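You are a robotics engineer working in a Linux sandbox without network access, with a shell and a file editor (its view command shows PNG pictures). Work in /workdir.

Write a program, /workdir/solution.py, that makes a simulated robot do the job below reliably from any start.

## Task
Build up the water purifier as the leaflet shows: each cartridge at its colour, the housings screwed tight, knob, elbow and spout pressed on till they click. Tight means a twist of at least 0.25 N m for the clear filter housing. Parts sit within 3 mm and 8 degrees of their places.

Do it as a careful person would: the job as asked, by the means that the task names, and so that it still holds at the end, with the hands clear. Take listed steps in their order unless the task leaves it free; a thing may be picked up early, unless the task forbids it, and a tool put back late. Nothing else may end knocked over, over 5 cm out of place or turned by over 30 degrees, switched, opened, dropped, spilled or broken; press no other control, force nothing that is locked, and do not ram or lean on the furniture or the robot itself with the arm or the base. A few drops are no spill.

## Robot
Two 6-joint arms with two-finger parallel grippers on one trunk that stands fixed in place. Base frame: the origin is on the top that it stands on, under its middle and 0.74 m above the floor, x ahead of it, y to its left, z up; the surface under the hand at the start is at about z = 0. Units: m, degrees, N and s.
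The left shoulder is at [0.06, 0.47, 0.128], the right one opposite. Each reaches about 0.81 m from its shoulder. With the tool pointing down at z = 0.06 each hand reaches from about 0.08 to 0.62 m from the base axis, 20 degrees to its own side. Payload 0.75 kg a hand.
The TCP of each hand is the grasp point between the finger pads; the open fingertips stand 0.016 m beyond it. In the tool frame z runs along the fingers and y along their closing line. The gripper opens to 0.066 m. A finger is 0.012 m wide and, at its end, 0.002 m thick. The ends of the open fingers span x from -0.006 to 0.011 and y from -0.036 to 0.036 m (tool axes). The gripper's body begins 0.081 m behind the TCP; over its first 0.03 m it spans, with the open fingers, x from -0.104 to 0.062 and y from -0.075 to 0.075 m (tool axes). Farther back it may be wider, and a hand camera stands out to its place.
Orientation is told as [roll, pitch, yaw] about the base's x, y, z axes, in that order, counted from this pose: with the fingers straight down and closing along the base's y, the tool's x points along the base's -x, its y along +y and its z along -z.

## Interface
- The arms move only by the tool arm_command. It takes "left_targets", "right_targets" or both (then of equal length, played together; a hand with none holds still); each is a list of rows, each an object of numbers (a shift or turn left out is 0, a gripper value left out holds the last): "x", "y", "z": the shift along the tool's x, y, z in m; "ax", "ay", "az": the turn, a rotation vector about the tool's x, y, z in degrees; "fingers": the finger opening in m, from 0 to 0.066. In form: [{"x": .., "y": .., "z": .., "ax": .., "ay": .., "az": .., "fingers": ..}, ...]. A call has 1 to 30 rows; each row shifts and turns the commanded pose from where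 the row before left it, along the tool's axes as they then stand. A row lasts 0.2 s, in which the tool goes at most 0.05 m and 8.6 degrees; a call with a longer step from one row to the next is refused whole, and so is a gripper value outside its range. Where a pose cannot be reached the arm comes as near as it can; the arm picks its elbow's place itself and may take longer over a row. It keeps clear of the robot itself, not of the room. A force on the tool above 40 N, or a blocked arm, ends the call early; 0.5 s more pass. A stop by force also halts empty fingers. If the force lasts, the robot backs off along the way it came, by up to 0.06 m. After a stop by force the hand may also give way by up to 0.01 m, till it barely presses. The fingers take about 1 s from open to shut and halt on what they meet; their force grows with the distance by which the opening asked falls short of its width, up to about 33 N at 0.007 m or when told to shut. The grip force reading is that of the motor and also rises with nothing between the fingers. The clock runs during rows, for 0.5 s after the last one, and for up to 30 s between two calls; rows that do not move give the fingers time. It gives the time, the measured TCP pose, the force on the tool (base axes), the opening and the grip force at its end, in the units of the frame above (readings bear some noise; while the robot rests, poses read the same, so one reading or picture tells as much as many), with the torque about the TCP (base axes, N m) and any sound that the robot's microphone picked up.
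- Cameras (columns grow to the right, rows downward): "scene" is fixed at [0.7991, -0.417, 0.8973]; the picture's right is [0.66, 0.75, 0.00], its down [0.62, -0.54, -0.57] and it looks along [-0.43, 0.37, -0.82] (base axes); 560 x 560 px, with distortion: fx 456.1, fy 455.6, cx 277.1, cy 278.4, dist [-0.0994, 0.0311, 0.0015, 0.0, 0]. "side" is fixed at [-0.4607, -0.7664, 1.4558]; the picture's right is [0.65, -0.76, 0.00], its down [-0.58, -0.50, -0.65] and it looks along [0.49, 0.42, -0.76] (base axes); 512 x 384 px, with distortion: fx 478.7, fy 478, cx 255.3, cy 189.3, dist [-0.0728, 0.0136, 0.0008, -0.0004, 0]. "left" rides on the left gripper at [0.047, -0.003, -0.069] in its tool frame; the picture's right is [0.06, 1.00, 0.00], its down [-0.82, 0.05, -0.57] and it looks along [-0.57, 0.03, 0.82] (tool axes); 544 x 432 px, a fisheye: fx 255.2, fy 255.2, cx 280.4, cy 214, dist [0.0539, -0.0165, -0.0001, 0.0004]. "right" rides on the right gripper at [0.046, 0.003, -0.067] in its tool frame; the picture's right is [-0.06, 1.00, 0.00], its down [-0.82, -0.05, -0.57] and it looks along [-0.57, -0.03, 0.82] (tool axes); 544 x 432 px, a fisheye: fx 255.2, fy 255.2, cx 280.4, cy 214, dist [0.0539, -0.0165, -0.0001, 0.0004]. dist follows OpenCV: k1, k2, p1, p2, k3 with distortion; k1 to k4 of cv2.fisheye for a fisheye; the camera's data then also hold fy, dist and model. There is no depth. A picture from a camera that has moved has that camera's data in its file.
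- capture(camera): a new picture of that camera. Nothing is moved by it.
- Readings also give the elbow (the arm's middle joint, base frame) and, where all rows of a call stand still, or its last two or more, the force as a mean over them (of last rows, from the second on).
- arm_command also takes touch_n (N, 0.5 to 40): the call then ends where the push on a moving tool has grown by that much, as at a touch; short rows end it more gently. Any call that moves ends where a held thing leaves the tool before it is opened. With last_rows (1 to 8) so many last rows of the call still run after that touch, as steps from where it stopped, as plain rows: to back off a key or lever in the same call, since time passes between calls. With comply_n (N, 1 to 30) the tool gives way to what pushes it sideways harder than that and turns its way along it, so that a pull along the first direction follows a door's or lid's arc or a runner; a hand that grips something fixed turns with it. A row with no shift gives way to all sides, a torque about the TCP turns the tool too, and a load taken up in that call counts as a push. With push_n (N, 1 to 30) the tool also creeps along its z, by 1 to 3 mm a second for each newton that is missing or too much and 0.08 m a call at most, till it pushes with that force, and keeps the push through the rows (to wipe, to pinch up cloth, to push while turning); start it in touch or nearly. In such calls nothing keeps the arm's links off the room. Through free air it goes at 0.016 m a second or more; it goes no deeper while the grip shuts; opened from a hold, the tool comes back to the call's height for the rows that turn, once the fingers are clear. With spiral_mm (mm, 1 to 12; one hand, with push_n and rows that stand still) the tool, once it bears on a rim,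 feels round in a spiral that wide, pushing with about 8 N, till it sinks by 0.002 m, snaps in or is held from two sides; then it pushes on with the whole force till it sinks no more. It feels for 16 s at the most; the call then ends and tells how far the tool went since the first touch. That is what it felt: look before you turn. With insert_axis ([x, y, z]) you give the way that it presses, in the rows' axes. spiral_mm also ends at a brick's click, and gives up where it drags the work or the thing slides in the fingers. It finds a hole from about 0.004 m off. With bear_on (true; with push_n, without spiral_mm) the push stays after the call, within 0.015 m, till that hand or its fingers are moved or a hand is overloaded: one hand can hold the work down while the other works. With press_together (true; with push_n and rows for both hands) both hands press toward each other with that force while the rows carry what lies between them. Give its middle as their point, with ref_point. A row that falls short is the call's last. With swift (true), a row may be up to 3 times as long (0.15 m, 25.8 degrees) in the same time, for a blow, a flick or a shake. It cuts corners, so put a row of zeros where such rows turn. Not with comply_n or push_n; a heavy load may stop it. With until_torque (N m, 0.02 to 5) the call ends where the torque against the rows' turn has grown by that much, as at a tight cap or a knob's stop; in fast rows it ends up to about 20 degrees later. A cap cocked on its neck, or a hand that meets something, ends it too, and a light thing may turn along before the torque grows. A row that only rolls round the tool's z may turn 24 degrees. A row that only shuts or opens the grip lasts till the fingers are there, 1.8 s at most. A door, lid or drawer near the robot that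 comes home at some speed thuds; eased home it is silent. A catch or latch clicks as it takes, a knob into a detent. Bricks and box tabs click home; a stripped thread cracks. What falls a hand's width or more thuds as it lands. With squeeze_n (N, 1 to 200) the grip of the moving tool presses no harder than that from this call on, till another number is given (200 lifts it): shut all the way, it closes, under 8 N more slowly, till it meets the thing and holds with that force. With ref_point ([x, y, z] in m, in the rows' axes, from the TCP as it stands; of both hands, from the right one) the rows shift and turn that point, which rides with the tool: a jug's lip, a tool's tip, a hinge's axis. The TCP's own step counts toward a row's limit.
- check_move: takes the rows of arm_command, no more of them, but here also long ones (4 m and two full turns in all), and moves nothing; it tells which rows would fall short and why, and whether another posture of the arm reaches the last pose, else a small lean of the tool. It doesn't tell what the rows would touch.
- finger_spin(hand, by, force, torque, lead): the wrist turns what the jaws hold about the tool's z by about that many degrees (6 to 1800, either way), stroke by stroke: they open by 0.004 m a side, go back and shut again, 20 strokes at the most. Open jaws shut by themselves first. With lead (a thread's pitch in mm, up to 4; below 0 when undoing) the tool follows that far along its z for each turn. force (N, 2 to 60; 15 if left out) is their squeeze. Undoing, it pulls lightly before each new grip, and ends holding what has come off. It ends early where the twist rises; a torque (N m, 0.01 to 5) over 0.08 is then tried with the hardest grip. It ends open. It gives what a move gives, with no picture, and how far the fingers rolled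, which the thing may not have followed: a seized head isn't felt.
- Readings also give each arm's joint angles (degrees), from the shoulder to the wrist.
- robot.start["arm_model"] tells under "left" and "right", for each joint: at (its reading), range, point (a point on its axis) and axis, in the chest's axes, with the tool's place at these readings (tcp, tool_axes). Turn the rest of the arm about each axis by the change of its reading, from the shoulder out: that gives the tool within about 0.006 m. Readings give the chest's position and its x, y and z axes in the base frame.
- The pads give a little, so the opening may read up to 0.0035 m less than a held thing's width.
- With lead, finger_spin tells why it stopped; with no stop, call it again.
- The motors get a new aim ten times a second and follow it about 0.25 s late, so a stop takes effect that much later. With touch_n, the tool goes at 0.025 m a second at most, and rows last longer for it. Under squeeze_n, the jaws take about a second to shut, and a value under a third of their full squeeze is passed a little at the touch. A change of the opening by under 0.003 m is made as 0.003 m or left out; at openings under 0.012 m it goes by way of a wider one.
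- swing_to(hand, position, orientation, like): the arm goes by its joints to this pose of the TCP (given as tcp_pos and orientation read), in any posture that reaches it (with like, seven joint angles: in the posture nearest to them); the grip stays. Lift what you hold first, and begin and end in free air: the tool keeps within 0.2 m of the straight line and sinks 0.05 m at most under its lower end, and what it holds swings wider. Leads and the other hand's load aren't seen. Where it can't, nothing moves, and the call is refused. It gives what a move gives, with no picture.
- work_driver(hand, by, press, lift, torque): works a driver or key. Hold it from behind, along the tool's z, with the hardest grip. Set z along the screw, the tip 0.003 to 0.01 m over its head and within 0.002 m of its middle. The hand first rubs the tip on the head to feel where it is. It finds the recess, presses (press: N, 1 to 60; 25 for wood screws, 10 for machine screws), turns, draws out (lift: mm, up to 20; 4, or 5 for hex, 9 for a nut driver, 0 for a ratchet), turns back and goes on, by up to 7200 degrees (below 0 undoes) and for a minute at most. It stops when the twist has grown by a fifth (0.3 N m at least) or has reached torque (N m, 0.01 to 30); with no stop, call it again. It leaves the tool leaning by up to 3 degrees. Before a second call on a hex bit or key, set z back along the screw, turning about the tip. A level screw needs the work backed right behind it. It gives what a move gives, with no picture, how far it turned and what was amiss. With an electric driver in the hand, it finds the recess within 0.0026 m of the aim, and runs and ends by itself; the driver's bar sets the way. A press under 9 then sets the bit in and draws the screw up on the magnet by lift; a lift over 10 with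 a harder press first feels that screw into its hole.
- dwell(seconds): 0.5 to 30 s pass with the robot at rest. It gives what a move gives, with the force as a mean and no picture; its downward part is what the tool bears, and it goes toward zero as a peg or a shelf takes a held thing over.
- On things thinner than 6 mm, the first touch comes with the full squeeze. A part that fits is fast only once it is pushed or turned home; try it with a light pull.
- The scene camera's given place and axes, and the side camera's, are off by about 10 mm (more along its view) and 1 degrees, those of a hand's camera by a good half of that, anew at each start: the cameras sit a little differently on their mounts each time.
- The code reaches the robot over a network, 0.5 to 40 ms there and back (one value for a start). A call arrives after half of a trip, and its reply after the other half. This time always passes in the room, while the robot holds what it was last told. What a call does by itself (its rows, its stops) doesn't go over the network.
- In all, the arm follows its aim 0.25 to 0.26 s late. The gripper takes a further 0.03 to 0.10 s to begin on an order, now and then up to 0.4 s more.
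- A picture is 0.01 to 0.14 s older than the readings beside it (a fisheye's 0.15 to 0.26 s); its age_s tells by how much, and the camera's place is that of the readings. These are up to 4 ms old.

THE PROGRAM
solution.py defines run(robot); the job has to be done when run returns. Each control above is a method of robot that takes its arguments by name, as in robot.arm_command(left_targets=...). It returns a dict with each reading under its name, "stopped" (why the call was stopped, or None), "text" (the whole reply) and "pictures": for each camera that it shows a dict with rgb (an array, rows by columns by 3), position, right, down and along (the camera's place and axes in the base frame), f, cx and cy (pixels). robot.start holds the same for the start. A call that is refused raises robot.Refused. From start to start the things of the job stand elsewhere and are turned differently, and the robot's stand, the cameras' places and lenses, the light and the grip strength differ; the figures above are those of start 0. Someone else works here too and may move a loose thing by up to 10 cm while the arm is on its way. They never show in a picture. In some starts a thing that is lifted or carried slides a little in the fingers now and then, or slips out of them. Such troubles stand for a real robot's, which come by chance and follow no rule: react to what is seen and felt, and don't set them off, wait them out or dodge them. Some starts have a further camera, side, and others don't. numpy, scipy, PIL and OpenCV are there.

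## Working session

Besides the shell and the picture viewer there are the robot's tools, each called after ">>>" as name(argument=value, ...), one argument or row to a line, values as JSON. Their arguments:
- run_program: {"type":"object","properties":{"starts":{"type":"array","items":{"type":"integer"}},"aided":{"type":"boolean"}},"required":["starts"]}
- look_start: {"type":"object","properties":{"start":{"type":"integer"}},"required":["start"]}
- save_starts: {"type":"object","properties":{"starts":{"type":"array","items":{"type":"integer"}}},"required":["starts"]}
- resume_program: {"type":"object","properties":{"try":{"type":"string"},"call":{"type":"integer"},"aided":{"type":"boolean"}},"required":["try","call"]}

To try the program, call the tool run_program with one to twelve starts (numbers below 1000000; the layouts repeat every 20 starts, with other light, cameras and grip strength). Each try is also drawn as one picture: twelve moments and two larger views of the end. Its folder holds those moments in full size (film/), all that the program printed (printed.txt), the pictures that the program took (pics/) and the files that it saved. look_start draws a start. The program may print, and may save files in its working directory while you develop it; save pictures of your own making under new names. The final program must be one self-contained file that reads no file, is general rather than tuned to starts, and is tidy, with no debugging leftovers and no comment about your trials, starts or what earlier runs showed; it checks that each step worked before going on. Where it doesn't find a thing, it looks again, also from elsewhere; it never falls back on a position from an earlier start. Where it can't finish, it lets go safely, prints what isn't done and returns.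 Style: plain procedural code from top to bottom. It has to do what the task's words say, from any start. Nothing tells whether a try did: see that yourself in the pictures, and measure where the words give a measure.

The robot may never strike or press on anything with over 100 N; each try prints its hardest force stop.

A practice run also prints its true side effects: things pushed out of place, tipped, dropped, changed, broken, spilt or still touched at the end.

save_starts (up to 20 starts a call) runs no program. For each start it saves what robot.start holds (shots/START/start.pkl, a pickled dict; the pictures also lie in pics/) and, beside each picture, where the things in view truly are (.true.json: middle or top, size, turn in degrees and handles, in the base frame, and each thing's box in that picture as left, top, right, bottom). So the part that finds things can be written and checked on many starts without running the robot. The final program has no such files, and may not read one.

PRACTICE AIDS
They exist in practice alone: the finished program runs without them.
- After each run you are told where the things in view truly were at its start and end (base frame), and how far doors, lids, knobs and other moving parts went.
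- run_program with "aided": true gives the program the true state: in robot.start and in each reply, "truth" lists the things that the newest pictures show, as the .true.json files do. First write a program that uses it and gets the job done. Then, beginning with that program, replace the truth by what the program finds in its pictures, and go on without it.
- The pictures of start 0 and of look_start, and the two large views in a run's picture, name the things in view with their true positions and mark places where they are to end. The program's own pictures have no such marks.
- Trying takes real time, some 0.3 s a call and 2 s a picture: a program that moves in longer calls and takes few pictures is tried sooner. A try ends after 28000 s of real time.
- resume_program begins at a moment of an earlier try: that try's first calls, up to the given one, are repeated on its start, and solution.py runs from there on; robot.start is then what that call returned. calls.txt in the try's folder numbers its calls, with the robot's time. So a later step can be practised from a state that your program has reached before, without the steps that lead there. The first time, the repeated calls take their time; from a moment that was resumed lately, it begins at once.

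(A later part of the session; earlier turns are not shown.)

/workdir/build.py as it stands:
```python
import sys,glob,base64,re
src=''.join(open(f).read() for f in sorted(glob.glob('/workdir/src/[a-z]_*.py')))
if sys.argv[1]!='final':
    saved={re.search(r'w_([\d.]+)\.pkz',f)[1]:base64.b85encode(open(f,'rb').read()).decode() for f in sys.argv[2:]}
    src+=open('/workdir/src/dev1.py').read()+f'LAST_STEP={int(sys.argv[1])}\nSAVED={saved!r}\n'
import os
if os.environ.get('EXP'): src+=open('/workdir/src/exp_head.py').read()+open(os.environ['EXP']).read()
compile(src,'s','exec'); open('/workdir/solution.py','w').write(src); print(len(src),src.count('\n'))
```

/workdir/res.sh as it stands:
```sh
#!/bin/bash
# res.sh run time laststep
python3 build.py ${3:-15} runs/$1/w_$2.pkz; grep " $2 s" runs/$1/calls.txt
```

```bash
cd /workdir && cat src/d_find.py src/e_room.py
```

```text
# ---------------------------------------------------------------- finding things

CELL = 0.002
BENCH = (0.06, 0.64, -0.70, 0.70)     # x and y ranges in which things are looked for
TRAY_TOP, RIM_TOP = 0.004, 0.008
LEAFLET_HALF, LEAFLET_LEAN = 0.21, 0.27

# Rows of marks by which the base is found, and how far behind its middle they lie.
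BASE_MARKS = [([upright(SLAB[2], BOSS_TOP, 0.0233, "blue", x) for x, _ in BOSSES], BOSSES[0][1]),
              ([upright(SLAB[2], PORT_TOP, 0.006, "hole", x) for x, _ in (INLET, OUTLET)], INLET[1])]


def chart(views, area=BENCH):
    """A top view of an area that is drawn from several pictures, at any height."""
    xs, ys = np.arange(area[0], area[1], CELL), np.arange(area[2], area[3], CELL)
    return {"views": views, "corner": np.array([xs[0], ys[0]]), "cells": np.stack(np.meshgrid(xs, ys, indexing="ij"), -1),
            "rays": {}, "layers": {}}


def layer(sheet, tint, height):
    """The mean and the greatest likeness of a tint over the views, in the plane at this height."""
    level = round(height / CELL)
    if level not in sheet["rays"]:
        coarse = sheet["cells"][::5, ::5]
        points, sheet["rays"][level] = np.dstack([coarse, np.full(coarse.shape[:2], level * CELL)]), []
        for view in sheet["views"]:
            eye = eye_pose(view)
            nearness = ramp(length(points - eye[:3, 3]), 0.62, 0.3) ** 2
            sheet["rays"][level].append(np.dstack([project(view["lens"], eye, points), nearness]).astype(np.float32))
    if (tint, level) not in sheet["layers"]:
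        size = sheet["cells"].shape[1::-1]
        total, weights, best = (np.zeros(size[::-1], np.float32) for _ in range(3))
        for view, coarse in zip(sheet["views"], sheet["rays"][level]):
            fine = cv2.warpAffine(coarse, np.diag([5.0, 5.0, 0])[:2], size, borderMode=cv2.BORDER_REPLICATE)
            weight, value = sample(view["field"], fine) * fine[..., 2], sample(likeness_map(view, tint), fine)
            total, weights, best = total + weight * value, weights + weight, np.maximum(best, value * (weight > 0.1))
        sheet["layers"][tint, level] = total / (weights + 0.1), best
    return sheet["layers"][tint, level]


def match_map(sheet, shape, pose):
    """How well a thing, turned and raised as the pose says, matches at each cell."""
    group = solids(shape, pose)
    ends = np.concatenate([group["start"], group["start"] + group["axis"] * group["length"][:, None]])
    steps = np.arange(0, length(ends[:, :2]).max() + group["radius"].max() + 0.008, CELL)
    steps = np.concatenate([-steps[:0:-1], steps])
    cells = np.stack(np.meshgrid(steps, steps, indexing="ij"), -1).reshape(-1, 2)
    product, tints = 1, sorted(set(group["tint"]) - {"None"})
    for tint in tints:
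        own, score = group["tint"] == tint, 0
        low, high = ends[np.tile(own, 2), 2].min(), ends[np.tile(own, 2), 2].max()
        shares = (0.97,) if tint == "hole" else (0.6,) if high - low < 0.025 else (0.35, 0.65, 0.95)
        for height in CELL * np.round((low + (high - low) * np.array(shares)) / CELL):
            apart = distances(np.column_stack([cells, np.full(len(cells), height)]), group)
            inside = (apart[:, own].min(1) < 0) & ((apart[:, group["tint"] == "hole"] > 0.002).all(1) | (tint == "hole"))
            around = (apart[:, own].min(1) > 0.002) & (apart[:, own].min(1) < 0.008)
            if tint == "clear":
                around &= apart.min(1) > 0.002
            kernel = inside / max(inside.sum(), 1) - (1 if tint in ("steel", "collar") else 0.6) * around / max(around.sum(), 1)
            score = score + cv2.filter2D(layer(sheet, tint, height)[0], -1, kernel.reshape(len(steps), -1).astype(np.float32),
                                         borderType=cv2.BORDER_CONSTANT) / len(shares)
        product = product * np.maximum(cv2.dilate(score, np.ones((5, 5))) if tint == "steel" else score, 0.03)
    return product ** (1 / len(tints))


def peaks(sheet, scores):
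    """The best cells of several score maps, as (score, x, y, number of the map)."""
    best = np.max(scores, 0)
    rows, columns = np.nonzero((best == cv2.dilate(best, np.ones((13, 13), np.uint8))) & (best > 0.12))
    found = [(best[r, c], *sheet["cells"][r, c], int(np.argmax([score[r, c] for score in scores]))) for r, c in zip(rows, columns)]
    return sorted(found, reverse=True)


def nearest_views(views, point, count=6):
    def shows(view):
        return in_sight(view, point) and sample(view["field"], project(view["lens"], eye_pose(view), point)[None, None])[0, 0] > 0

    return sorted(filter(shows, views), key=lambda view: length(eye_pose(view)[:3, 3] - point))[:count]


def solids_of(things):
    return joined([solids(shape_of(thing["kind"]), thing["pose"]) for thing in things]) if things else None


def all_but(thing):
    """The solids of the base and of the other things that are known."""
    return solids_of([{"kind": "base", "pose": world["base"]}] + [other for other in world["things"] if other is not thing])


def centre_of(thing):
    return carry(thing["pose"], middle_of(thing["kind"]))


def overlaps(kind, pose, others):
    own = solids(SHAPES[kind], pose)
    cores = np.concatenate([own["start"] + own["axis"] * own["length"][:, None] * share for share in (0.1, 0.5, 0.9)])
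    return others is not None and distances(cores, others).min() < 0


def floor_under(point):
    """The height of what a loose thing would lie on here."""
    return SLAB[2] if np.all(np.abs(carry(invert(world["base"]), point)[:2]) < SLAB[:2]) else TRAY_TOP


def wobble(kind):
    """By how many degrees a resting thing may lean from its posture."""
    return 2 if kind in ("elbow", "knob", "holder") else 8


def candidates(sheet, kind, count, others, floor=TRAY_TOP):
    """Fitted poses of things of this kind that lie on this floor in the charted area, each with a merit."""
    def possible(seed):
        centre = carry(seed[1], middle_of(kind))
        return floor_under(centre) == floor and leaflet_distance(centre[None])[0] > 0 and not overlaps(kind, seed[1], others)

    found = []
    for rank, (axes, height, bearings, odds) in enumerate(POSTURES[kind]):
        poses = [frame([0, 0, height + floor], about_z(360 * k / bearings) @ axes) for k in range(bearings)]
        poses = [shifted(pose, -(pose[:3, :3] @ middle_of(kind)) * [1, 1, 0]) for pose in poses]
        shape = TELLTALES.get(kind, SHAPES[kind]) if rank == 0 else SHAPES[kind]
        seeds = [(score, shifted(poses[number], [x, y, 0]))
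                 for score, x, y, number in peaks(sheet, [match_map(sheet, shape, pose) for pose in poses])]
        for score, pose in itertools.islice(filter(possible, seeds), count + 2):
            views = nearest_views(sheet["views"], carry(pose, middle_of(kind)))
            result = fit(kind, pose, views, [0.01, 0.01, 0.002, wobble(kind) / 3, wobble(kind) / 3, 25], (6, 4, 3, 2), others)
            doubts = sum(length(result["pivot"] - place) < 0.025 for name, place in world["decoys"] if name == kind)
            found.append({**result, "kind": kind, "rank": rank, "odds": odds, "merit": odds * score * result["share"] * 0.4 ** doubts})
    return found


def area_around(point, half):
    return point[0] - half, point[0] + half, point[1] - half, point[1] + half


def search(views):
    """Lists the loose things that are still wanted, the most telling kinds first."""
    world["sheet"], world["things"] = chart(views), []
    on_base = chart(views, area_around(world["base"][:3, 3], 0.16))
    for kinds in (("housing",), CARTRIDGES, ("ring",), ("stopper", "elbow"), ("spout",), ("knob",)):
        wanted, others = {kind: world["wanted"][kind] for kind in kinds}, all_but(None)
        found = [thing for kind in kinds if wanted[kind] for thing in candidates(world["sheet"], kind, wanted[kind], others)]
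        found += [{**thing, "merit": 0.7 * thing["merit"]} for kind in kinds if wanted[kind] and world["begun"] == kind
                  for thing in candidates(on_base, kind, 0, others, SLAB[2])]
        for thing in sorted(found, key=lambda thing: -thing["merit"]):
            if wanted[thing["kind"]] and thing["merit"] > 0.05 and not overlaps(thing["kind"], thing["pose"], all_but(None)):
                wanted[thing["kind"]] -= 1
                world["things"].append(thing)
        drop_maps(views)
        world["sheet"]["layers"].clear()


def find_base(views):
    """The base's pose from the picture that shows it best, or None."""
    found, turns = [], [flat_pose(0, 0, yaw) for yaw in range(0, 180, 6)]
    for view, (shape, row) in itertools.product(views, BASE_MARKS):
        sheet = chart([view], (0.08, 0.6, -0.3, 0.3))
        for _, x, y, number in peaks(sheet, [match_map(sheet, shape, turn) for turn in turns])[:1]:
            for flip in (0, 180):
                pose = shifted(turns[number], [x, y, 0]) @ flat_pose(0, 0, flip) @ frame([0, -row, 0])
                found.append(fit("base", pose, [view], [0.03, 0.03, 0.03, 10, 10, 10], (10, 8, 5, 3, 2)))
        drop_maps([view])
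    found = [result for result in found if result["share"] > 0.7 and result["support"] > 60]
    return levelled(max(found, key=lambda result: result["support"] * result["share"] ** 4)["pose"]) if found else None


def levelled(pose):
    return flat_pose(pose[0, 3], pose[1, 3], bearing(pose[:, 0]))


def find_leaflet(views):
    """The middle of the leaflet's front foot: a wide patch beyond the work that has bare table before and beside it."""
    sheet = chart(views, (0.4, 0.72, -0.5, 0.5))
    x, y = np.abs(np.mgrid[-40:41, -125:126] * CELL) * np.stack([np.sign(np.arange(-40, 41))[:, None], np.ones((81, 1))])
    parts = [(x > 0) & (y < LEAFLET_HALF), (x < 0) & (x > -0.011) & (y < 0.12), (x > 0.02) & (y > LEAFLET_HALF)]
    kernel = sum(weight * part / part.sum() for weight, part in zip((-2, 0.7, 1.3), parts))
    score = cv2.filter2D(layer(sheet, "wood", 0)[0], -1, kernel.astype(np.float32))[:-45]
    return sheet["cells"][np.unravel_index(np.argmax(score), score.shape)]


def leaflet_distance(points):
    foot, middle = world["leaflet"]
    before, beside = foot + LEAFLET_LEAN * points[:, 2] - points[:, 0], np.abs(points[:, 1] - middle) - LEAFLET_HALF
    return np.minimum(np.maximum(before, beside), 0) + np.hypot(np.maximum(before, 0), np.maximum(beside, 0))


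def read_labels(views):
    """The cartridges' colours in the order of the bosses, from the labels on the base's front, or None."""
    patch = np.mgrid[-0.025:0.0251:0.001, 0:1, 0.013:0.0211:0.001].reshape(3, 1, -1).T.reshape(1, -1, 3)
    colours = []
    for x, _ in BOSSES:
        points, seen = carry(world["base"], patch + [x, -SLAB[1], 0]), []
        for view in views:
            pixels = project(view["lens"], eye_pose(view), points)
            facing = angle_between(eye_pose(view)[:3, 3] - points[0].mean(0), -world["base"][:3, 1]) < 66
            if facing and in_sight(view, points[0, 0]) and sample(view["field"], pixels).min() > 0.99:
                seen.append(np.median(sample(balanced(view), pixels)[0], 0))
        if not seen:
            return None
        colours.append(np.median(seen, 0))
    red, green, blue = np.transpose(colours)
    orange, black, white = np.argmax((red - blue) / (red + blue + 20)), np.argmin(red), np.argmax(blue)
    names = {orange: "orange", black: "black", white: "white"}
    return [names[number] for number in range(3)] if len(names) == 3 else None


# ---------------------------------------------------------------- keeping clear

def box_points(*ranges):
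    grid = np.stack(np.meshgrid(*(np.linspace(low, high, int((high - low) / 0.014) + 2) for low, high in ranges)), -1).reshape(-1, 3)
    return grid[np.any((grid == grid.min(0)) | (grid == grid.max(0)), 1)]


# Points on the gripper's rail, its camera, the block opposite and the wrist.
HAND_BODY = np.concatenate([box_points((-0.035, 0.028), (-0.075, 0.075), (-0.105, -0.081)),
                            box_points((0.035, 0.062), (-0.01, 0.01), (-0.095, -0.072)),
                            box_points((-0.104, -0.06), (-0.025, 0.025), (-0.135, -0.081)),
                            *(circle(0.042, 13) + depth * UP for depth in np.arange(-0.12, -0.25, -0.02))])
FIXTURES = [upright(0, 0.8, 0.045, None)] + [upright(0, top, radius, None, *SHOULDER[hand][:2])
                                             for hand in HANDS for top, radius in ((0.025, 0.1), (0.15, 0.075))]
FLAT_RING = [upright(-RING_WALL, RING_WALL, RING_RADIUS + RING_WALL, None)]
RACK = [((-0.032, y, -0.005), (0.032, y, -0.005), 0.003, None) for y in (-0.009, 0.009)]
CRUISE = 0.17    # nothing on the table but the leaflet is as high


@functools.lru_cache(None)
def finger_points(gap):
    return np.array([(x, side * y, z) for z in (FINGERTIP, 0.011, 0.004, -0.006, -0.02, -0.035, -0.05, -0.065)
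                     for xs, ys in [finger_section(z, gap)] for x in np.linspace(*xs, 3) for y in ys for side in (-1, 1)])


def hand_points(hand):
    """Points on the hand and on what it holds, in the tool's frame."""
    points = [HAND_BODY, finger_points(round(finger_gap(hand), 3))]
    if hand in world["held"]:
        load = world["held"][hand]
        points += [carry(load["in_hand"], end + circle(radius, 9)) for *ends, radius, _ in SHAPES[load["kind"]] for end in ends]
    return np.concatenate(points)


def obstacles(without=None):
    groups = [solids(FIXTURES, np.eye(4)), solids(shape_of("base"), world["base"])]
    for thing in world["things"]:
        if thing is not without:
            groups.append(solids(FLAT_RING if thing["kind"] == "ring" else SHAPES[thing["kind"]], thing["pose"]))
        if thing.get("racked"):
            groups.append(solids(RACK, thing["pose"]))
    return joined(groups)


def clearance(points, group):
    """How far the points keep from the solids, the base's slab and the leaflet, up to 0.04 m."""
    near = distances(points[::11], group).min(0) < 0.06
    apart = distances(points, {key: values[near] for key, values in group.items()}).min(initial=0.04)
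    over_slab = length(np.maximum(np.abs(carry(invert(world["base"]), points)) - SLAB, 0)).min()
    return min(apart, over_slab, leaflet_distance(points).min() - 0.004)


# ---------------------------------------------------------------- travelling

def nearest_hand(point):
    return min(HANDS, key=lambda hand: length(point - SHOULDER[hand]))


def aloft(hand, q, level):
    """The joint angles after the hand has risen above the level: straight up while it can, then from the shoulder."""
    points = hand_points(hand)
    for _ in range(60):
        pose = pose_at(hand, q)
        if carry(pose, points)[:, 2].min() >= level:
            break
        higher = easy_joints(hand, shifted(pose, 0.005 * UP))
        q = higher if higher is not None and np.abs(higher - q).max() < 10 else q - [0, 1, 0, 0, 0, 0]
    return q


def way_is_free(hand, start, end, level, group):
    clouds = [carry(pose_at(hand, q), hand_points(hand)) for q in np.linspace(start, end, int(np.abs(end - start).max() / 5) + 2)]
    gaps = [clearance(cloud, group) for cloud in clouds]
    return min(cloud[:, 2].min() for cloud in clouds) > level and min(gaps) > min(0.025, 0.8 * gaps[0], 0.8 * gaps[-1])


def travel(hand, goal):
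    """Goes to a pose in free air, if it is far then over everything on the table."""
    start, end, group = joints(hand), joints_for(hand, goal), obstacles()
    if end is None:
        raise Trouble(f"the {hand} hand does not reach there")
    low = min(carry(pose, hand_points(hand))[:, 2].min() for pose in (tool(hand), goal))
    if length(tool(hand)[:3, 3] - goal[:3, 3]) < 0.15 and way_is_free(hand, start, end, low - 0.012, group):
        return swing(hand, end)
    for level, detour in itertools.product(CRUISE + np.array([0.005, 0.04, 0.08]), ([], [parking(hand)])):
        stops = [aloft(hand, start, level), *detour, aloft(hand, end, level)]
        if all(way_is_free(hand, a, b, CRUISE - 0.01, group) for a, b in zip(stops, stops[1:])):
            break
    else:
        raise Trouble(f"there is no free way for the {hand} hand")
    for before, q in zip([start, *stops], [*stops, end]):
        if np.abs(q - before).max() > 0.5:
            swing(hand, q)


def overhead(hand, turn, reach, height, tilt=0):
    """A pose over the table, so far from the shoulder and turned so far toward the other arm."""
    point = SHOULDER[hand] * [1, 1, 0] + about_z(turn if hand == "right" else -turn) @ [reach, 0, height]
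    return frame(point, leaning(hand, point, tilt))


def parking(hand):
    return joints_for(hand, overhead(hand, 15, 0.25, 0.28))


def park(hand):
    if np.abs(joints(hand) - parking(hand)).max() > 3:
        travel(hand, pose_at(hand, parking(hand)))


def give_way_to(hand):
    """Parks the other hand."""
    park(HANDS[1 - HANDS.index(hand)])


def rise(hand, height):
    start = joints(hand)
    lowest = carry(tool(hand), hand_points(hand))[:, 2].min()
    glide({hand: pose_at(hand, aloft(hand, start, lowest + height))}, 0.012)


# ---------------------------------------------------------------- looking around

# Poses for a look over the whole table, and other ones for a second look.
ROUNDS = [[(-5, 0.24, 0.28, 0), (-3, 0.38, 0.28, -5), (20, 0.41, 0.28, -5), (20, 0.30, 0.28, 0), (45, 0.26, 0.28, 0),
           (42, 0.42, 0.28, -3), (62, 0.43, 0.28, 0), (78, 0.32, 0.28, 0)],
          [(-25, 0.3, 0.25, -8), (-10, 0.45, 0.23, -12), (5, 0.22, 0.24, -22), (10, 0.34, 0.21, -8), (30, 0.44, 0.22, -10),
           (35, 0.33, 0.21, -8), (50, 0.22, 0.24, -22), (52, 0.48, 0.21, -3), (72, 0.42, 0.22, -10)]]


def survey(number):
    views = []
    for hand in HANDS:
        give_way_to(hand)
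        grip(WIDE_OPEN, hand)
        for place in ROUNDS[number % len(ROUNDS)]:
            travel(hand, overhead(hand, *place))
            views.append(look(hand))
    return views


def viewpoints(hand, point, near, far, lowest):
    """Joint angles at which the camera has a free look at the point from such a distance."""
    chance, group, found = np.random.default_rng(len(world["decoys"])), obstacles(), []
    for _ in range(700):
        axes = leaning(hand, point, *chance.uniform([-35, -180, -70], [45, 180, 70]))
        sight = unit(np.array([-0.15, chance.uniform(-0.3, 0.3), 1])) * chance.uniform(near, far)
        pose = frame(point - axes @ (sight + world["mount"][hand][:3, 3]), axes)
        q = easy_joints(hand, pose)
        if q is not None and q[4] > 25 and abs(q[3]) < 70:
            points = carry(pose, hand_points(hand))
            if points[:, 2].min() > lowest and clearance(points, group) > 0.025:
                found.append(q)
    if not found:
        raise Trouble(f"the {hand} hand has no way to look there")
    return np.array(found)


def calibrate_on_base(count):
    """Each hand looks at the base from postures that differ as much as may be."""
    world["stands"].append(world["base"])
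    views = []
    for hand in HANDS:
        give_way_to(hand)
        postures = viewpoints(hand, carry(world["base"], [0, 0, 0.04]), 0.2, 0.33, CRUISE + 0.01)
        weighed, chosen = postures * [3, 2, 2, 1.5, 1.5, 0.35], [int(np.argmax(postures[:, 5]))]
        while len(chosen) < count:
            chosen.append(int(np.argmax(np.min(length(weighed[:, None] - weighed[chosen]), 1))))
        for q in sorted(postures[chosen], key=lambda q: q[5]):
            travel(hand, pose_at(hand, q))
            views.append(look(hand))
            sight_base(views[-1])
    for hand in HANDS:
        if sum(seen["view"]["hand"] == hand and seen["stand"] == len(world["stands"]) - 1 for seen in world["sightings"]) < count / 2:
            raise Trouble("the base does not show where it was seen")
    calibrate()
    return views


def close_views(point, top, others):
    """Two close looks at a point from different sides."""
    hand = nearest_hand(point)
    give_way_to(hand)
    postures, views = viewpoints(hand, point, 0.16, 0.25, max(0.1, top + 0.03)), []
    eyes = np.array([(pose_at(hand, q) @ world["mount"][hand])[:3, 3] for q in postures])
    sights = unit(eyes - point)
    costs = 12 * length(eyes - point) + 3 * (1 - sights[:, 2]) + 3 * np.isfinite(ray_hits(point + 0.005 * UP, sights, others).min(1))
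    for _ in range(2):
        best = np.argmin(costs + length((postures - joints(hand)) * [1, 1, 1, 1, 1, 0.5]) / 120)
        travel(hand, pose_at(hand, postures[best]))
        views.append(look(hand))
        costs += 4 * ramp(sights @ sights[best], 0.8, 0.95)
    return views


def extent(thing):
    """The heights of a thing's lowest and highest points."""
    own = solids(SHAPES[thing["kind"]], thing["pose"])
    ends = np.stack([own["start"][:, 2], own["start"][:, 2] + own["axis"][:, 2] * own["length"]])
    bulge = own["radius"] * length(own["axis"][:, :2])
    return (ends - bulge).min(), (ends + bulge).max()


def rack_bearing(views, pose):
    """The direction of the bars under a ring, or None if there are none."""
    cells = np.dstack([*np.mgrid[-0.015:0.0151:0.001, -0.015:0.0151:0.001], np.full((31, 31), -0.003)]) + pose[:3, 3]
    along_x, along_y = np.gradient(np.mean([sample(contrast_map(view, "green"), project(view["lens"], eye_pose(view), cells))
                                            for view in views], 0))
    stripes = np.mean((along_x + 1j * along_y) ** 2)
    return np.degrees(np.angle(stripes)) / 2 + 90 if abs(stripes) > 15 else None


def note_clutter(sheet, thing):
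    """Notes what else is near a thing: empty holders, and spots such as a tray's rim that are not bare."""
    centre = centre_of(thing)
    cells = np.dstack([sheet["cells"], np.full(sheet["cells"].shape[:2], RIM_TOP)])[layer(sheet, "plain", RIM_TOP)[1] < 0.3]
    world["clutter"] = cells[(length(cells - centre) < 0.08) & (distances(cells, solids_of([thing])).min(1) > 0.003)]
    for holder in candidates(sheet, "holder", 1, all_but(None)):
        if holder["share"] > 0.75 and holder["merit"] > 0.35 and not overlaps("holder", holder["pose"], all_but(None)):
            world["things"].append(holder)


def examine(thing):
    """Finds out from near by how a thing lies. It may have been moved since it was seen."""
    kind, others = thing["kind"], all_but(thing)
    for _ in range(3):
        centre = centre_of(thing)
        views = close_views(centre, extent(thing)[1], others)
        sheet = chart(views, area_around(centre, 0.14))
        found = [{"pose": thing["pose"], "merit": 0.6, "odds": 1}]
        for floor in {TRAY_TOP, floor_under(centre)}:
            found += sorted(candidates(sheet, kind, 1, others, floor), key=lambda option: -option["merit"])[:4]
        spread = [0.004, 0.004, 0.004, wobble(kind), wobble(kind), 8]
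        found = [{**option, **fit(kind, option["pose"], views, spread, (5, 3, 2, 2), others)} for option in found]
        best = max(found, key=lambda option: option["share"] ** 3 * (option["merit"] * option["odds"]) ** 0.3
                   * min(1, option["support"] / 40) / (1 + length(option["pivot"] - centre) / 0.3))
        if best["share"] < LEAST_SHARE.get(kind, 0.6):
            break
        thing.update(pose=best["pose"], share=best["share"])
        if length(best["pivot"] - centre) < 0.04:
            note_clutter(sheet, thing)
            bars = rack_bearing(views, thing["pose"]) if kind == "ring" else None
            thing["racked"] = bars is not None
            if thing["racked"]:
                thing["pose"] = thing["pose"] @ flat_pose(0, 0, bars - bearing(thing["pose"][:, 0]))
            return True
    return False


def locate(kind):
    """A loose thing of this kind, examined; one on the base comes first. Where none is known, the table is searched again."""
    while True:
        known = [thing for thing in world["things"] if thing["kind"] == kind]
        if known:
            thing = max(known, key=lambda thing: (floor_under(centre_of(thing)), -thing.get("failures", 0), thing["merit"]))
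            if examine(thing):
                return thing
            forget(thing)
            world["decoys"].append((kind, centre_of(thing)))
        elif world["searches"] < 3:
            world["searches"] += 1
            search(survey(world["searches"]))
        else:
            raise Trouble("it is not to be found")


def forget(thing):
    world["things"] = [other for other in world["things"] if other is not thing]
```

```bash
cd /workdir && cat src/f_plan.py src/g_base.py src/dev1.py
```

```text
# ---------------------------------------------------------------- planning grasps

def fan(point, width, angles, closing=(0, 0, 0), depth=0.006, cost=0.0, rolls=(0, 180)):
    """Grasps of a point with the fingers slanted by these angles about their closing line; a low camera is preferred."""
    slants = [spin(closing) @ about_y(-angle) @ about_z(roll) @ FINGERS_DOWN for angle in angles for roll in rolls]
    return [{"pose": frame(point - axes @ (0.003, 0, depth), axes), "point": np.array(point, float), "width": width,
             "cost": cost + 0.5 * max(0, axes[2, 0])} for axes in slants]


ALONG_X, ALONG_Z = (0, 0, 90), (90, 0, 0)    # turns that bring the closing line from a thing's y to its other axes
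GRASPS = {
    "ring": fan((0, -RING_RADIUS, 0), 0.0044, (-20, 0, 20), depth=0.012) + fan((0, -RING_RADIUS, 0), 0.0044, (0,), depth=0.0145, cost=1),
    "stopper": fan((0, 0, 0.0135), 0.032, range(0, 181, 15), depth=0.008),
    "housing": fan((0, 0, 0.082), 0.056, range(0, 76, 15)) + fan((0, 0, 0.06), 0.056, range(45, 151, 15), cost=0.2),
    "knob": fan((0, 0, 0.015), 0.028, range(0, 136, 15)) + fan((0, 0, 0.015), 0.028, (0, 15), depth=0.012, cost=1),
    "elbow": fan((0, 0, 0.027), 0.018, range(-120, 121, 15), ALONG_X)
    + fan((0, -0.019, 0.027), 0.0126, (-105, -90, -75, 75, 90, 105), ALONG_Z, depth=0.011, cost=1)
    + fan((0, -0.012, 0.027), 0.0415, range(-120, 121, 15), depth=0.01, cost=0.3)
    + fan((0, -0.012, 0.027), 0.0415, range(-75, 76, 15), depth=0.0135, cost=0.8),
    "spout": fan((0, 0, 0.06), 0.009, range(-60, 61, 15), ALONG_X, rolls=[180])
    + fan((0, 0, 0.06), 0.009, range(-60, 61, 15), ALONG_X, cost=1.5, rolls=[0])
    + fan((0, 0, 0.09), 0.009, range(-45, 46, 15), ALONG_X, cost=2)
    + fan((0, 0, 0.055), 0.009, range(-105, 106, 15), depth=0.012, cost=0.8),
    **{colour: fan((0, 0, 0.062), 0.038, range(0, 76, 15)) + fan((0, 0, 0.048), 0.038, range(45, 106, 15), cost=0.2)
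       for colour in CARTRIDGES},
}
ROUND = ("ring", "stopper", "housing", "knob", *CARTRIDGES)
STOP_COST = 3.0


def turns_of(pose, step=15):
    return [pose @ flat_pose(0, 0, angle) for angle in range(0, 360, step)]


def equal_poses(kind, pose):
    """A round thing is the same however it is turned about its axis."""
    if kind not in ROUND:
        return [pose]
    across = np.cross(UP, pose[:3, 2])
    level = bearing(across @ pose[:3, :3]) - 90 if length(across) > 0.15 else 0
    return turns_of(pose @ flat_pose(0, 0, level))


def posture_cost(hand, pose, lift):
    """How awkward a pose of the tool is for the arm, which must also reach above it."""
    tilt = np.degrees(np.arccos(np.clip(-pose[2, 2], -1, 1)))
    q = easy_joints(hand, pose) if tilt < 72 and abs(pose[2, 1]) < 0.45 else None
    if q is None or easy_joints(hand, shifted(pose, lift * UP)) is None:
        return np.inf
    return (tilt / 60) ** 2 + (q[3] / 110) ** 2 + (q[5] / 260) ** 2 + ramp(q[4], 30, 14) + 0.5 * ramp(q[2], 45, 27)


def crowding_cost(pose, gap, lift, group, floor=TRAY_TOP, own=None):
    """How near the hand comes to anything on its way straight down to a pose, and what its fingers may catch on there."""
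    fingers = carry(pose, finger_points(round(gap, 3)))
    points = np.concatenate([carry(pose, HAND_BODY), fingers])
    if points[:len(HAND_BODY), 2].min() < floor + 0.012 or fingers[:, 2].min() < floor - 0.001:
        return np.inf
    points = np.concatenate([points, fingers + 0.012 * UP, points + lift / 2 * UP, points + lift * UP])
    free = clearance(points, group)
    if free < 0.0005 or (own is not None and distances(points, own).min() < 0.002):
        return np.inf
    x, y, z = carry(invert(pose), np.vstack([world["clutter"], *world["bumps"]])).T
    snags = np.sum((np.abs(x - 0.004) < 0.009) & (np.abs(y) < gap / 2 + 0.006) & (z < FINGERTIP + 0.003))
    return 0.005 / (free + 0.001) + max(0, floor + 0.003 - fingers[:, 2].min()) / 0.002 + 0.1 * snags


def easiest(hand, poses, gap, lift, group, floor=TRAY_TOP, owns=None):
    """The cost and the number of the best among poses of the tool."""
    best = np.inf, 0
    for cost, number in sorted((posture_cost(hand, pose, lift), number) for number, pose in enumerate(poses)):
        if cost + 0.2 >= best[0]:
            break
        best = min(best, (cost + crowding_cost(poses[number], gap, lift, group, floor, owns and owns[number]), number))
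    return best


def opening_for(grasp):
    return min(WIDE_OPEN, grasp["width"] + (0.016 if grasp["width"] > 0.006 else 0.01))


def holds(kind, place, group):
    """Adds to a place what each grasp of each hand costs there, and the thing's pose for it."""
    table = np.full((len(HANDS), len(GRASPS[kind]), 2), np.inf)
    owns, first = [solids(SHAPES[kind], pose) for pose in place["poses"]], place["poses"][0]
    top = extent({"kind": kind, "pose": first})[1]
    for (side, hand), (number, grasp) in itertools.product(enumerate(HANDS), enumerate(GRASPS[kind])):
        if length(first[:2, 3] - SHOULDER[hand][:2]) < 0.76:
            lift = max(place["entry"], top - carry(first, grasp["point"])[2]) + 0.025
            table[side, number] = easiest(hand, [pose @ grasp["pose"] for pose in place["poses"]], opening_for(grasp),
                                          lift, group, place.get("floor", TRAY_TOP), owns)
    return {**place, "costs": table[..., 0] + [grasp["cost"] / 2 for grasp in GRASPS[kind]], "choices": table[..., 1]}


def free_spots(group):
    """For each hand, and for both, a place on the table that is bare and far from other things."""
    sheet, spots = world["sheet"], []
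    bare = cv2.erode(layer(sheet, "plain", 0.002)[0], cv2.getStructuringElement(cv2.MORPH_ELLIPSE, (37, 37)))[::5, ::5].ravel()
    cells = np.column_stack([sheet["cells"][::5, ::5].reshape(-1, 2), np.full(len(bare), 0.02)])
    over_slab = length(np.maximum(np.abs(carry(invert(world["base"]), cells)) - SLAB, 0))
    space = np.minimum.reduce([distances(cells, group).min(1), over_slab, leaflet_distance(cells)])
    for wish in (0.36, 0.34), (0.36, -0.34), (0.4, 0):
        score = np.minimum(space, 0.1) + 0.1 * np.minimum(bare, 0.7) - 0.35 * length(cells[:, :2] - wish) - (space < 0.04)
        spots.append(cells[np.argmax(score)] * [1, 1, 0] + TRAY_TOP * UP)
    return spots


def stopping_places(kind, group):
    """Where a thing can be put down between two grasps."""
    places = []
    for spot, (axes, height, _, _) in itertools.product(free_spots(group), RESTING[kind]):
        for yaw in range(0, 360, 30 if axes[2, 2] < 0.5 else 360):
            pose = frame(spot + height * UP, about_z(yaw) @ axes)
            places.append({"poses": equal_poses(kind, shifted(pose, -(pose[:3, :3] @ middle_of(kind)) * [1, 1, 0])), "entry": 0.01})
    if kind in ("elbow", "spout"):
        ports = [frame([*port, PLUG_SEAT + 0.003]) for port in ((INLET, OUTLET) if kind == "elbow" else (OUTLET,))]
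        places += [{"poses": [world["base"] @ pose], "entry": 0.013, "on_base": True} for port in ports for pose in turns_of(port, 30)]
    return places


def plan(thing, goal):
    """The first leg of the cheapest way to bring a thing to its goal: hand, grasp, the thing's pose before and after."""
    kind, group = thing["kind"], obstacles(thing)
    floor = float(np.clip(extent(thing)[0] + 0.001, 0, TRAY_TOP))
    start = holds(kind, {"poses": equal_poses(kind, thing["pose"]), "entry": 0.015, "floor": floor}, group)
    places = [holds(kind, goal, group)]
    if np.min(start["costs"] + places[0]["costs"]) > STOP_COST + 1:
        places += [holds(kind, place, group) for place in stopping_places(kind, group)]
    costs = np.array([place["costs"] for place in places])
    legs, to_go = np.min(costs[:, None] + costs, axis=(2, 3)), np.array([0] + [np.inf] * (len(places) - 1))
    for _ in range(2):
        to_go[1:] = STOP_COST + np.min(legs + to_go, 1)[1:]
    totals = start["costs"] + costs + to_go[:, None, None]
    if not np.isfinite(totals.min()):
        raise Trouble("no hand can take it as it lies")
    where, side, number = np.unravel_index(np.argmin(totals), totals.shape)
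    before, after = (place["poses"][int(place["choices"][side, number])] for place in (start, places[where]))
    leg = {"hand": HANDS[side], "grasp": GRASPS[kind][number], "before": before, "after": after, "final": where == 0,
           "entry": places[where]["entry"], "cost": totals.min()}
    return {**leg, "seat": invert(world["base"]) @ after} if "on_base" in places[where] else leg


# ---------------------------------------------------------------- bringing the base within reach

def refit_base(view, others=None):
    """Fits the base anew to this view. Where little of it shows, it is taken to stand where it stood."""
    found = fit("base", world["base"], [view], [0.002, 0.002, 0.001, 0.3, 0.3, 1], (8, 5, 3, 2, 2), others)
    if found["share"] < 0.55 and found["shown"] < 70:
        return {"pose": world["base"], "support": 0}
    if found["share"] < 0.55:
        guess = slid_into_place(view, "base", world["base"], 40)
        found = fit("base", guess, [view], [0.005, 0.005, 0.001, 0.3, 0.3, 3], (10, 8, 5, 3, 2, 2), others)
    if found["share"] < 0.55:
        raise Trouble("the base is not where it was")
    if found["support"] > 80 or base_apart(world["base"], found["pose"]) > 0.0025:
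        world["base"] = levelled(found["pose"])
    return found


def seek_base():
    """Looks where the base should be, and over the whole table if it is not there."""
    hand, middle = nearest_hand(world["base"][:3, 3]), carry(world["base"], [0, 0, 0.04])
    give_way_to(hand)
    postures = viewpoints(hand, middle, 0.25, 0.35, CRUISE + 0.01)
    costs = [length(q - joints(hand)) / 100 - 3 * unit(pose_at(hand, q)[:3, 3] - middle)[2] for q in postures]
    travel(hand, pose_at(hand, postures[np.argmin(costs)]))
    try:
        refit_base(look(hand))
    except Trouble:
        world["base"] = find_base_anywhere()[0]


def find_base_anywhere():
    views = []
    for number in range(len(ROUNDS)):
        views += survey(number)
        world.setdefault("white", {hand: colour_cast([view for view in views if view["hand"] == hand]) for hand in HANDS})
        found = find_base(views)
        if found is not None:
            return found, views
    raise Trouble("the base is not to be found")


def choose_places():
    """Where the base has room to turn, and where both hands can work on it, its front toward the parts that go there."""
    sheet = world["sheet"]
    cells = np.dstack([sheet["cells"], np.zeros(sheet["cells"].shape[:2])])[::2, ::2].reshape(-1, 3)
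    own = np.all(np.abs(carry(invert(world["base"]), cells)) < SLAB + 0.012, 1)
    taken = cells[(layer(sheet, "wood", 0)[1][::2, ::2].ravel() < 0.5) & ~own & (np.abs(cells[:, 1]) < 0.28)]
    fronts = [centre_of(thing)[1] for thing in world["things"] if thing["kind"] in ("housing", "knob", "elbow", "spout")]
    front, back, facing = ("left", "right", 180) if sum(fronts) > 0 else ("right", "left", 0)

    def awkwardness(pose):
        bosses, ports = carry(pose, [(*at, 0) for at in BOSSES])[:, :2], carry(pose, [(*at, 0) for at in (INLET, OUTLET)])[:, :2]
        from_front, from_back = (length(bosses - SHOULDER[hand][:2]) for hand in (front, back))
        beyond = [np.minimum(from_front, from_back).max() - 0.53, 2 * (0.165 - length(bosses).min()), (from_front.max() - 0.57) / 2,
                  (from_back.max() - 0.56) / 2, (length(ports - SHOULDER[front][:2]).max() - 0.53) / 2]
        covered = np.sum(np.all(np.abs(carry(invert(pose), taken)) < SLAB + 0.008, 1))
        return 100 * np.maximum(beyond, 0).sum() + covered / 80 + abs(pose[1, 0]) + abs(pose[1, 3])

    work = min((flat_pose(x, y, facing + yaw) for x in np.arange(0.23, 0.305, 0.01) for y in np.arange(-0.1, 0.105, 0.01)
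                for yaw in range(-15, 16, 5)), key=awkwardness)
    turning = min((np.array([x, y, 0]) for x in np.arange(0.22, 0.345, 0.01) for y in np.arange(-0.1, 0.105, 0.005)),
                  key=lambda spot: np.sum(length(taken - spot) < length(SLAB[:2]) + 0.004) / 500 + length(spot - work[:3, 3]))
    return turning, work


def base_apart(pose, other):
    """About how far the end bosses are from one pose of the base to another."""
    return length(pose[:2, 3] - other[:2, 3]) + 0.09 * np.radians(abs(wrap(bearing(pose[:, 0]) - bearing(other[:, 0]))))


def base_path(turning, work):
    corners = [world["base"], work]
    if angle_between(world["base"][:3, 0], work[:3, 0]) > 25:
        corners[1:1] = frame(turning, world["base"][:3, :3]), frame(turning, work[:3, :3])
    return [corners[0]] + [blend(a, b, share) for a, b in zip(corners, corners[1:])
                           for share in np.linspace(0, 1, int(base_apart(a, b) / 0.02) + 2)[1:]]


def boss_holds(hand, path):
    """Ways to hold a boss, each with how many poses of the path the arm can follow and what that costs."""
    group, found = obstacles(), []
    for boss, closing, grasp in itertools.product(BOSSES, range(0, 360, 15), fan((0, 0, 0.0385), 0.0466, (15, 30, 45), depth=0.012)):
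        hold, costs, roll = flat_pose(*boss, closing) @ grasp["pose"], [], None
        for pose in path:
            cost = posture_cost(hand, pose @ hold, 0.025 if costs else 0.07)
            q = joints_for(hand, pose @ hold)
            if cost > 2.2 or (costs and abs(q[5] - roll) > 90) or clearance(carry(pose @ hold, HAND_BODY), group) < 0.015:
                break
            costs, roll = costs + [cost], q[5]
        if len(costs) > 1:
            found.append({"hold": hold, "boss": boss, "count": len(costs), "cost": np.mean(costs) + grasp["cost"] + 2 * (boss[0] == 0)})
    return found


def plan_drag(path):
    """A hold for each hand, and the part of the path along which they can take the base."""
    pairs = [pair for pair in itertools.product(*(boss_holds(hand, path) for hand in HANDS)) if pair[0]["boss"] != pair[1]["boss"]]
    for pair in sorted(pairs, key=lambda pair: sum(way["cost"] for way in pair) - 0.5 * min(way["count"] for way in pair)):
        left, right = (carry(way["hold"], HAND_BODY[::3]) for way in pair)
        count = min(way["count"] for way in pair)
        uncrossed = all(carry(pose, left.mean(0))[1] > carry(pose, right.mean(0))[1] for pose in path[:count])
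        if uncrossed and length(left[:, None] - right).min() > 0.035:
            return {hand: way["hold"] for hand, way in zip(HANDS, pair)}, path[1:count]
    raise Trouble("the hands cannot take hold of the base")


def drag(holding, path):
    """Both hands take a boss, bear part of the base's weight and slide it along the path."""
    grip(WIDE_OPEN, *HANDS)
    for hand in HANDS:
        above = shifted(world["base"] @ holding[hand], 0.07 * UP)
        aside = shifted(above, 0.08 * unit(SHOULDER[hand] * [1, 1, 0] - above[:3, 3] * [1, 1, 0]) + 0.06 * UP)
        travel(hand, aside if easy_joints(hand, aside) is not None else above)
    glide({hand: shifted(world["base"] @ holding[hand], 0.06 * UP) for hand in HANDS})
    refit_base(look(HANDS[0]))
    glide({hand: shifted(world["base"] @ holding[hand], 0.025 * UP) for hand in HANDS})
    glide({hand: world["base"] @ holding[hand] for hand in HANDS}, 0.01)
    for hand in HANDS:
        settle(hand, world["base"] @ holding[hand], tolerance=0.002, tries=2)
    grip(0, *HANDS)
    held = {hand: invert(world["base"]) @ tool(hand) for hand in HANDS}
    try:
        if any(abs(finger_gap(hand) - 0.0455) > 0.004 for hand in HANDS):
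            raise Trouble("a hand has missed its boss")
        play({hand: [joints_for(hand, shifted(tool(hand), 0.02 * UP))] for hand in HANDS}, 0.005)
        for _ in range(2 * len(path) + 3):
            while len(path) > 1 and base_apart(world["base"], path[0]) < 0.028:
                path = path[1:]
            missing = base_apart(world["base"], path[0])
            if missing < 0.006:
                break
            step = blend(world["base"], path[0], min(1, 0.04 / missing)) @ invert(world["base"])
            goals = {hand: step @ frame(tool(hand)[:3, 3], (world["base"] @ held[hand])[:3, :3]) for hand in HANDS}
            play({hand: [joints_near(hand, goals[hand], joints(hand)) + world["aim"][hand] - joints(hand)] for hand in HANDS}, 0.012)
            (left, right), (left_now, right_now) = (held[hand][:3, 3] for hand in HANDS), (tool(hand)[:3, 3] for hand in HANDS)
            axes = about_z(bearing(left_now - right_now) - bearing(left - right))
            world["base"] = levelled(frame((left_now + right_now - axes @ (left + right)) / 2, axes))
    finally:
        relax(*HANDS)
        grip(WIDE_OPEN, *HANDS)
        glide({hand: shifted(tool(hand), 0.05 * UP) for hand in HANDS})
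        glide({hand: shifted(tool(hand), 0.07 * unit(SHOULDER[hand] * [1, 1, 0] - tool(hand)[:3, 3] * [1, 1, 0]) + 0.04 * UP)
               for hand in HANDS})


def bring_base():
    turning, work = choose_places()
    for _ in range(7):
        if length(world["base"][:2, 3] - work[:2, 3]) < 0.011 and angle_between(world["base"][:3, 0], work[:3, 0]) < 5:
            return
        try:
            drag(*plan_drag(base_path(turning, work)))
        except Trouble as trouble:
            print("moving the base:", trouble)
        seek_base()

# ======== development only ========
import pickle, time, traceback, builtins, base64, zlib
np.set_printoptions(suppress=True,linewidth=220,precision=1)
OUT=open('out.txt','w'); DEV={'truth':None,'n':0}; SHOTS=[]
def now(): return world['reply'].get('time_s',0)
def say(*a): builtins.print(f'{now():6.1f}',*a,file=OUT,flush=True)
def print(*a): builtins.print(*a); say('PRINT',*a)
NAME={'base':'base','black':'black filter','holder':'#'}
def truth(kind,near=None):
    T=[t for t in DEV['truth'] or [] if NAME.get(kind,kind) in t['name']]
    if T and near is not None: return min(T,key=lambda t:length(np.array(t['centre'])-near))
    return T[0] if T else None
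def tbase():
    b=truth('base')
    if b: DEV['base']=flat_pose(*b['centre'][:2],b['yaw'])
    return DEV.get('base')
def tilt(p): return np.degrees(np.arccos(np.clip(p[2,2],-1,1)))
def cmp(kind,pose):
    c=carry(pose,middle_of(kind)); s=f'{kind} {c*1e3} y{bearing(pose[:,0]):.0f} t{tilt(pose):.0f}'
    B=tbase()
    if B is not None:
        g=world['base'][:3,3]-B[:3,3]; t=truth(kind,c-g)
        if t: s+=f" | err {(c-g-t['centre'])*1e3} y{t['yaw']} t{t['tilt']}"
    return s
def onb(kind,pose):
    c=carry(pose,middle_of(kind)); s=f'onbase {carry(invert(world["base"]),c)*1e3} t{tilt(pose):.1f}'; B=tbase()
    if B is not None:
        t=truth(kind,c)
        if t: s+=f" | true {carry(invert(B),t['centre'])*1e3} y{wrap(t['yaw']-bearing(B[:,0])):.0f} t{t['tilt']} z{t['foot_top_z']}"
    return s
def force(h): r=world['reply']; return f"F{r[h+'_contact_force']} T{r[h+'_wrist_torque']} g{r[h+'_finger_gap']}"
def after(name,fn):
    old=globals()[name]
    def new(*a,**k):
        r=old(*a,**k)
        try: fn(r,*a,**k)
        except Exception: say('LOGERR',name,traceback.format_exc()[-300:])
        return r
    globals()[name]=new
def before(name,fn):
    old=globals()[name]
    def new(*a,**k):
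        fn(*a,**k); return old(*a,**k)
    globals()[name]=new
def _call(r,name,**k):
    DEV['n']+=1
    if r.get('truth'): DEV['truth']=r['truth']
    if r['stopped'] or r.get('heard'): say('  !',name,(r['stopped'] or '')[:110],r.get('heard') or '')
    if 'spiral_mm' in k: say('  spiral',r['text'][-260:].replace('\n',' '))
    if 'short' in r['text'] or 'reach' in r['text']: say('  text',[l for l in r['text'].split('\n') if 'short' in l or 'reach' in l][0][:200])
after('call',_call)
def _look(v,h):
    v['id']=len(SHOTS); SHOTS.append(dict(hand=h,joints=v['joints'],gap=finger_gap(h),time=now(),pic={k:x for k,x in v['lens'].items() if k!='rgb'},truth=DEV['truth'],
       state=pickle.dumps({k:world.get(k) for k in('calibration','mount','white','base','things','fitted','held','leaflet','wanted','decoys','begun')})))
after('look',_look)
FITS=[]
def _fit(r,kind,*a,**k): FITS.append((kind,round(r['share'],2),r['support']))
after('fit',_fit)
def bcmp():
    B=tbase(); b=world['base']
    return f"base {b[:2,3]*1e3} {bearing(b[:,0]):.1f}"+(f" | true {B[:2,3]*1e3} {bearing(B[:,0]):.0f}" if B is not None else '')
after('calibrate',lambda s:say('calibrated',len(world['sightings']),f'rms {np.sqrt(np.mean(s.fun[34:]**2)):.2f}',bcmp()))
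after('search',lambda r,v:say('search',f'#{v[0]["id"]}',*[f"{t['kind'][:4]}{t['rank']}:{t['merit']:.2f}@{centre_of(t)[:2]*1e3//1}" for t in world['things']]))
after('choose_places',lambda r:say('places',r[0]*1e3,r[1][:2,3]*1e3,round(bearing(r[1][:,0]))))
after('plan_drag',lambda r,p:say('drag plan',len(r[1]),len(p)-1))
after('drag',lambda r,*a:say('dragged',bcmp()))
after('seek_base',lambda r:say('seek',bcmp()))
after('read_labels',lambda r,v:say('labels',r))
after('examine',lambda r,t:say(' examine',f'#{len(SHOTS)-2}',r,cmp(t['kind'],t['pose']),f"share {t.get('share',0):.2f}",t.get('racked') or '',FITS[-5:] if not r else ''))
after('plan',lambda l,t,g:say(' plan',l['hand'],f"cost {l['cost']:.1f} final {l['final']} tilts",*[round(180-tilt(l[k]@l['grasp']['pose'])) for k in('before','after')],'point',l['grasp']['point']*1e3))
after('pick',lambda r,t,l:say(' picked',f'#{len(SHOTS)-1}',FITS[-1],cmp(t['kind'],load_of(l['hand'])['pose']),'g',finger_gap(l['hand'])))
def _rl0(h,v): DEV['ih']=world['held'][h]['in_hand'].copy()
def _rl(r,h,v):
    l=load_of(h); a,b=DEV['ih'],world['held'][h]['in_hand']; m=middle_of(l['kind'])
    say('  load',f'#{v["id"]}',[f[1:] for f in FITS[-3:] if f[0]==l['kind']][-1 if l['kind']=='ring' else 0:],'d',(carry(b,m)-carry(a,m))*1e3,spin_of(b[:3,:3]@a[:3,:3].T))
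before('refit_load',_rl0); after('refit_load',_rl)
def _rb0(v,o=None): DEV['b0']=world['base'].copy()
before('refit_base',_rb0)
after('refit_base',lambda r,v,o=None:say('  base',f'#{v["id"]}',FITS[-1][1:],FITS[-1][1] and round(FITS[-1][2]/FITS[-1][1]),'d',(r['pose'][:3,3]-DEV['b0'][:3,3])*1e3,f"{wrap(bearing(r['pose'][:,0])-bearing(DEV['b0'][:,0])):.1f}"))
def lcmp(h): l=load_of(h); return onb(l['kind'],l['pose'])
after('line_up',lambda g,l,a=0:say(' lined up',lcmp(l['hand'])))
after('feel_down',lambda r,h,g,w:say('  felt',f'{r*1e3:.1f} wanted {w*1e3:.1f}',(carry(tool(h),foot_of(h))-carry(g,foot_of(h)))[:2]*1e3,force(h)) if r>=w else None)
after('note_clutter',lambda r,s,t:say('  holders',[(centre_of(t)*1e3).round().tolist() for t in world['things'] if t['kind']=='holder']) if t['kind'] in SNAPS else None)
after('lower',lambda g,l:say(' lowered',lcmp(l['hand']),force(l['hand'])))
after('bear_down',lambda r,h,g,p,f:say('  bear',f,(carry(tool(h),p)-carry(g,p))*1e3,force(h),(truth(world['begun'],carry(g,p)) or {}).get('foot_top_z')))
after('release',lambda t,h:say(' released',onb(t['kind'],t['pose'])))
def _cmd(r,rows,**k):
    for h,R in rows.items():
        if set(R[0])<={'az','z'} and R[0] and (len(R)==1 or r['stopped']): say('  twist',f'{joints(h)[5]:.1f} z{tool(h)[2,3]*1e3:.1f}',force(h),(truth('housing',tool(h)[:3,3]) or {}).get('foot_top_z'))
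after('command',_cmd)
after('screw_tight',lambda h,t,s:say(' screwed',onb('housing',world['base']@s),bcmp()))
after('thread_holds',lambda r,h:say('  thread',r,f'z{tool(h)[2,3]*1e3:.1f}',force(h),(truth('housing',tool(h)[:3,3]) or {}).get('foot_top_z')))
after('twist',lambda r,h,k:say('  stroke',r,k,f'{joints(h)[5]:.1f} z{tool(h)[2,3]*1e3:.1f}',force(h),(truth('housing',tool(h)[:3,3]) or {}).get('foot_top_z')))
after('push_home',lambda h,t,s:say(' pushed',onb(t['kind'],world['base']@s)))
ATTEMPTS=5
after('confirm',lambda r,h,t,s,*a:say(' CONFIRMED' if not a else ' placed',FITS[-1],onb(t['kind'],t['pose'])))
def snapshot(tag):
    w={k:v for k,v in world.items() if k not in('robot','reply','sheet')}
    if 'sheet' in world:
        s=world['sheet']; w['sheet']=dict(cells=s['cells'].astype(np.float32),views=[],rays={0:[],1:[]},layers={k:tuple(np.round(x,1) for x in layer(s,k[0],k[1]*CELL)) for k in(('plain',1),('wood',0))}); drop_maps(s['views'])
    open(f'w_{now():.1f}.pkz','wb').write(zlib.compress(pickle.dumps((w,DEV.get('colours'),DEV.get('step',0)))))
def _build(name,kind,seat):
    say('=====',name,f'cpu {time.process_time():.0f} calls {DEV["n"]} pics {len(SHOTS)}'); snapshot(name); DEV['step']=DEV.get('step',0)+1
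    if DEV['step']>LAST_STEP: raise Trouble('dev stop')
before('build_on',_build)
after('prepare',lambda c:DEV.update(colours=c))
real_run=run
def run(robot):
    global begin,prepare,steps
    DEV['truth']=robot.start.get('truth'); key=f"{robot.start['time_s']:.1f}"
    if key in SAVED:
        w,colours,step=pickle.loads(zlib.decompress(base64.b85decode(SAVED[key]))); DEV.update(colours=colours,step=step); all_steps=steps
        begin=lambda robot:world.update({'clutter':np.zeros((0,3)),**w},robot=robot,reply=robot.start); prepare=lambda:colours; steps=lambda c:all_steps(c)[step:]
    try: real_run(robot)
    except Exception: say(traceback.format_exc()); raise
    finally:
        say('END',f'cpu {time.process_time():.0f} calls {DEV["n"]} pics {len(SHOTS)}'); pickle.dump(SHOTS,open('shots.pkl','wb'))
```

```bash
cd /workdir && ./res.sh 031_start63 1276.3; grep -n "=====" runs/031_start63/out.txt | tail -5; free -m
```

```text
959001 2100
911 1276.3 s dwell
177: 882.5 ===== housing 2 cpu 128 calls 555 pics 124
204:1045.4 ===== housing 3 cpu 130 calls 637 pics 131
232:1221.0 ===== knob cpu 131 calls 726 pics 138
253:1276.3 ===== elbow cpu 133 calls 767 pics 145
274:1335.0 ===== spout cpu 134 calls 811 pics 152
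               total        used        free      shared  buff/cache   available
Mem:            3984         336        3694          13         155        3648
Swap:              0           0           0
```

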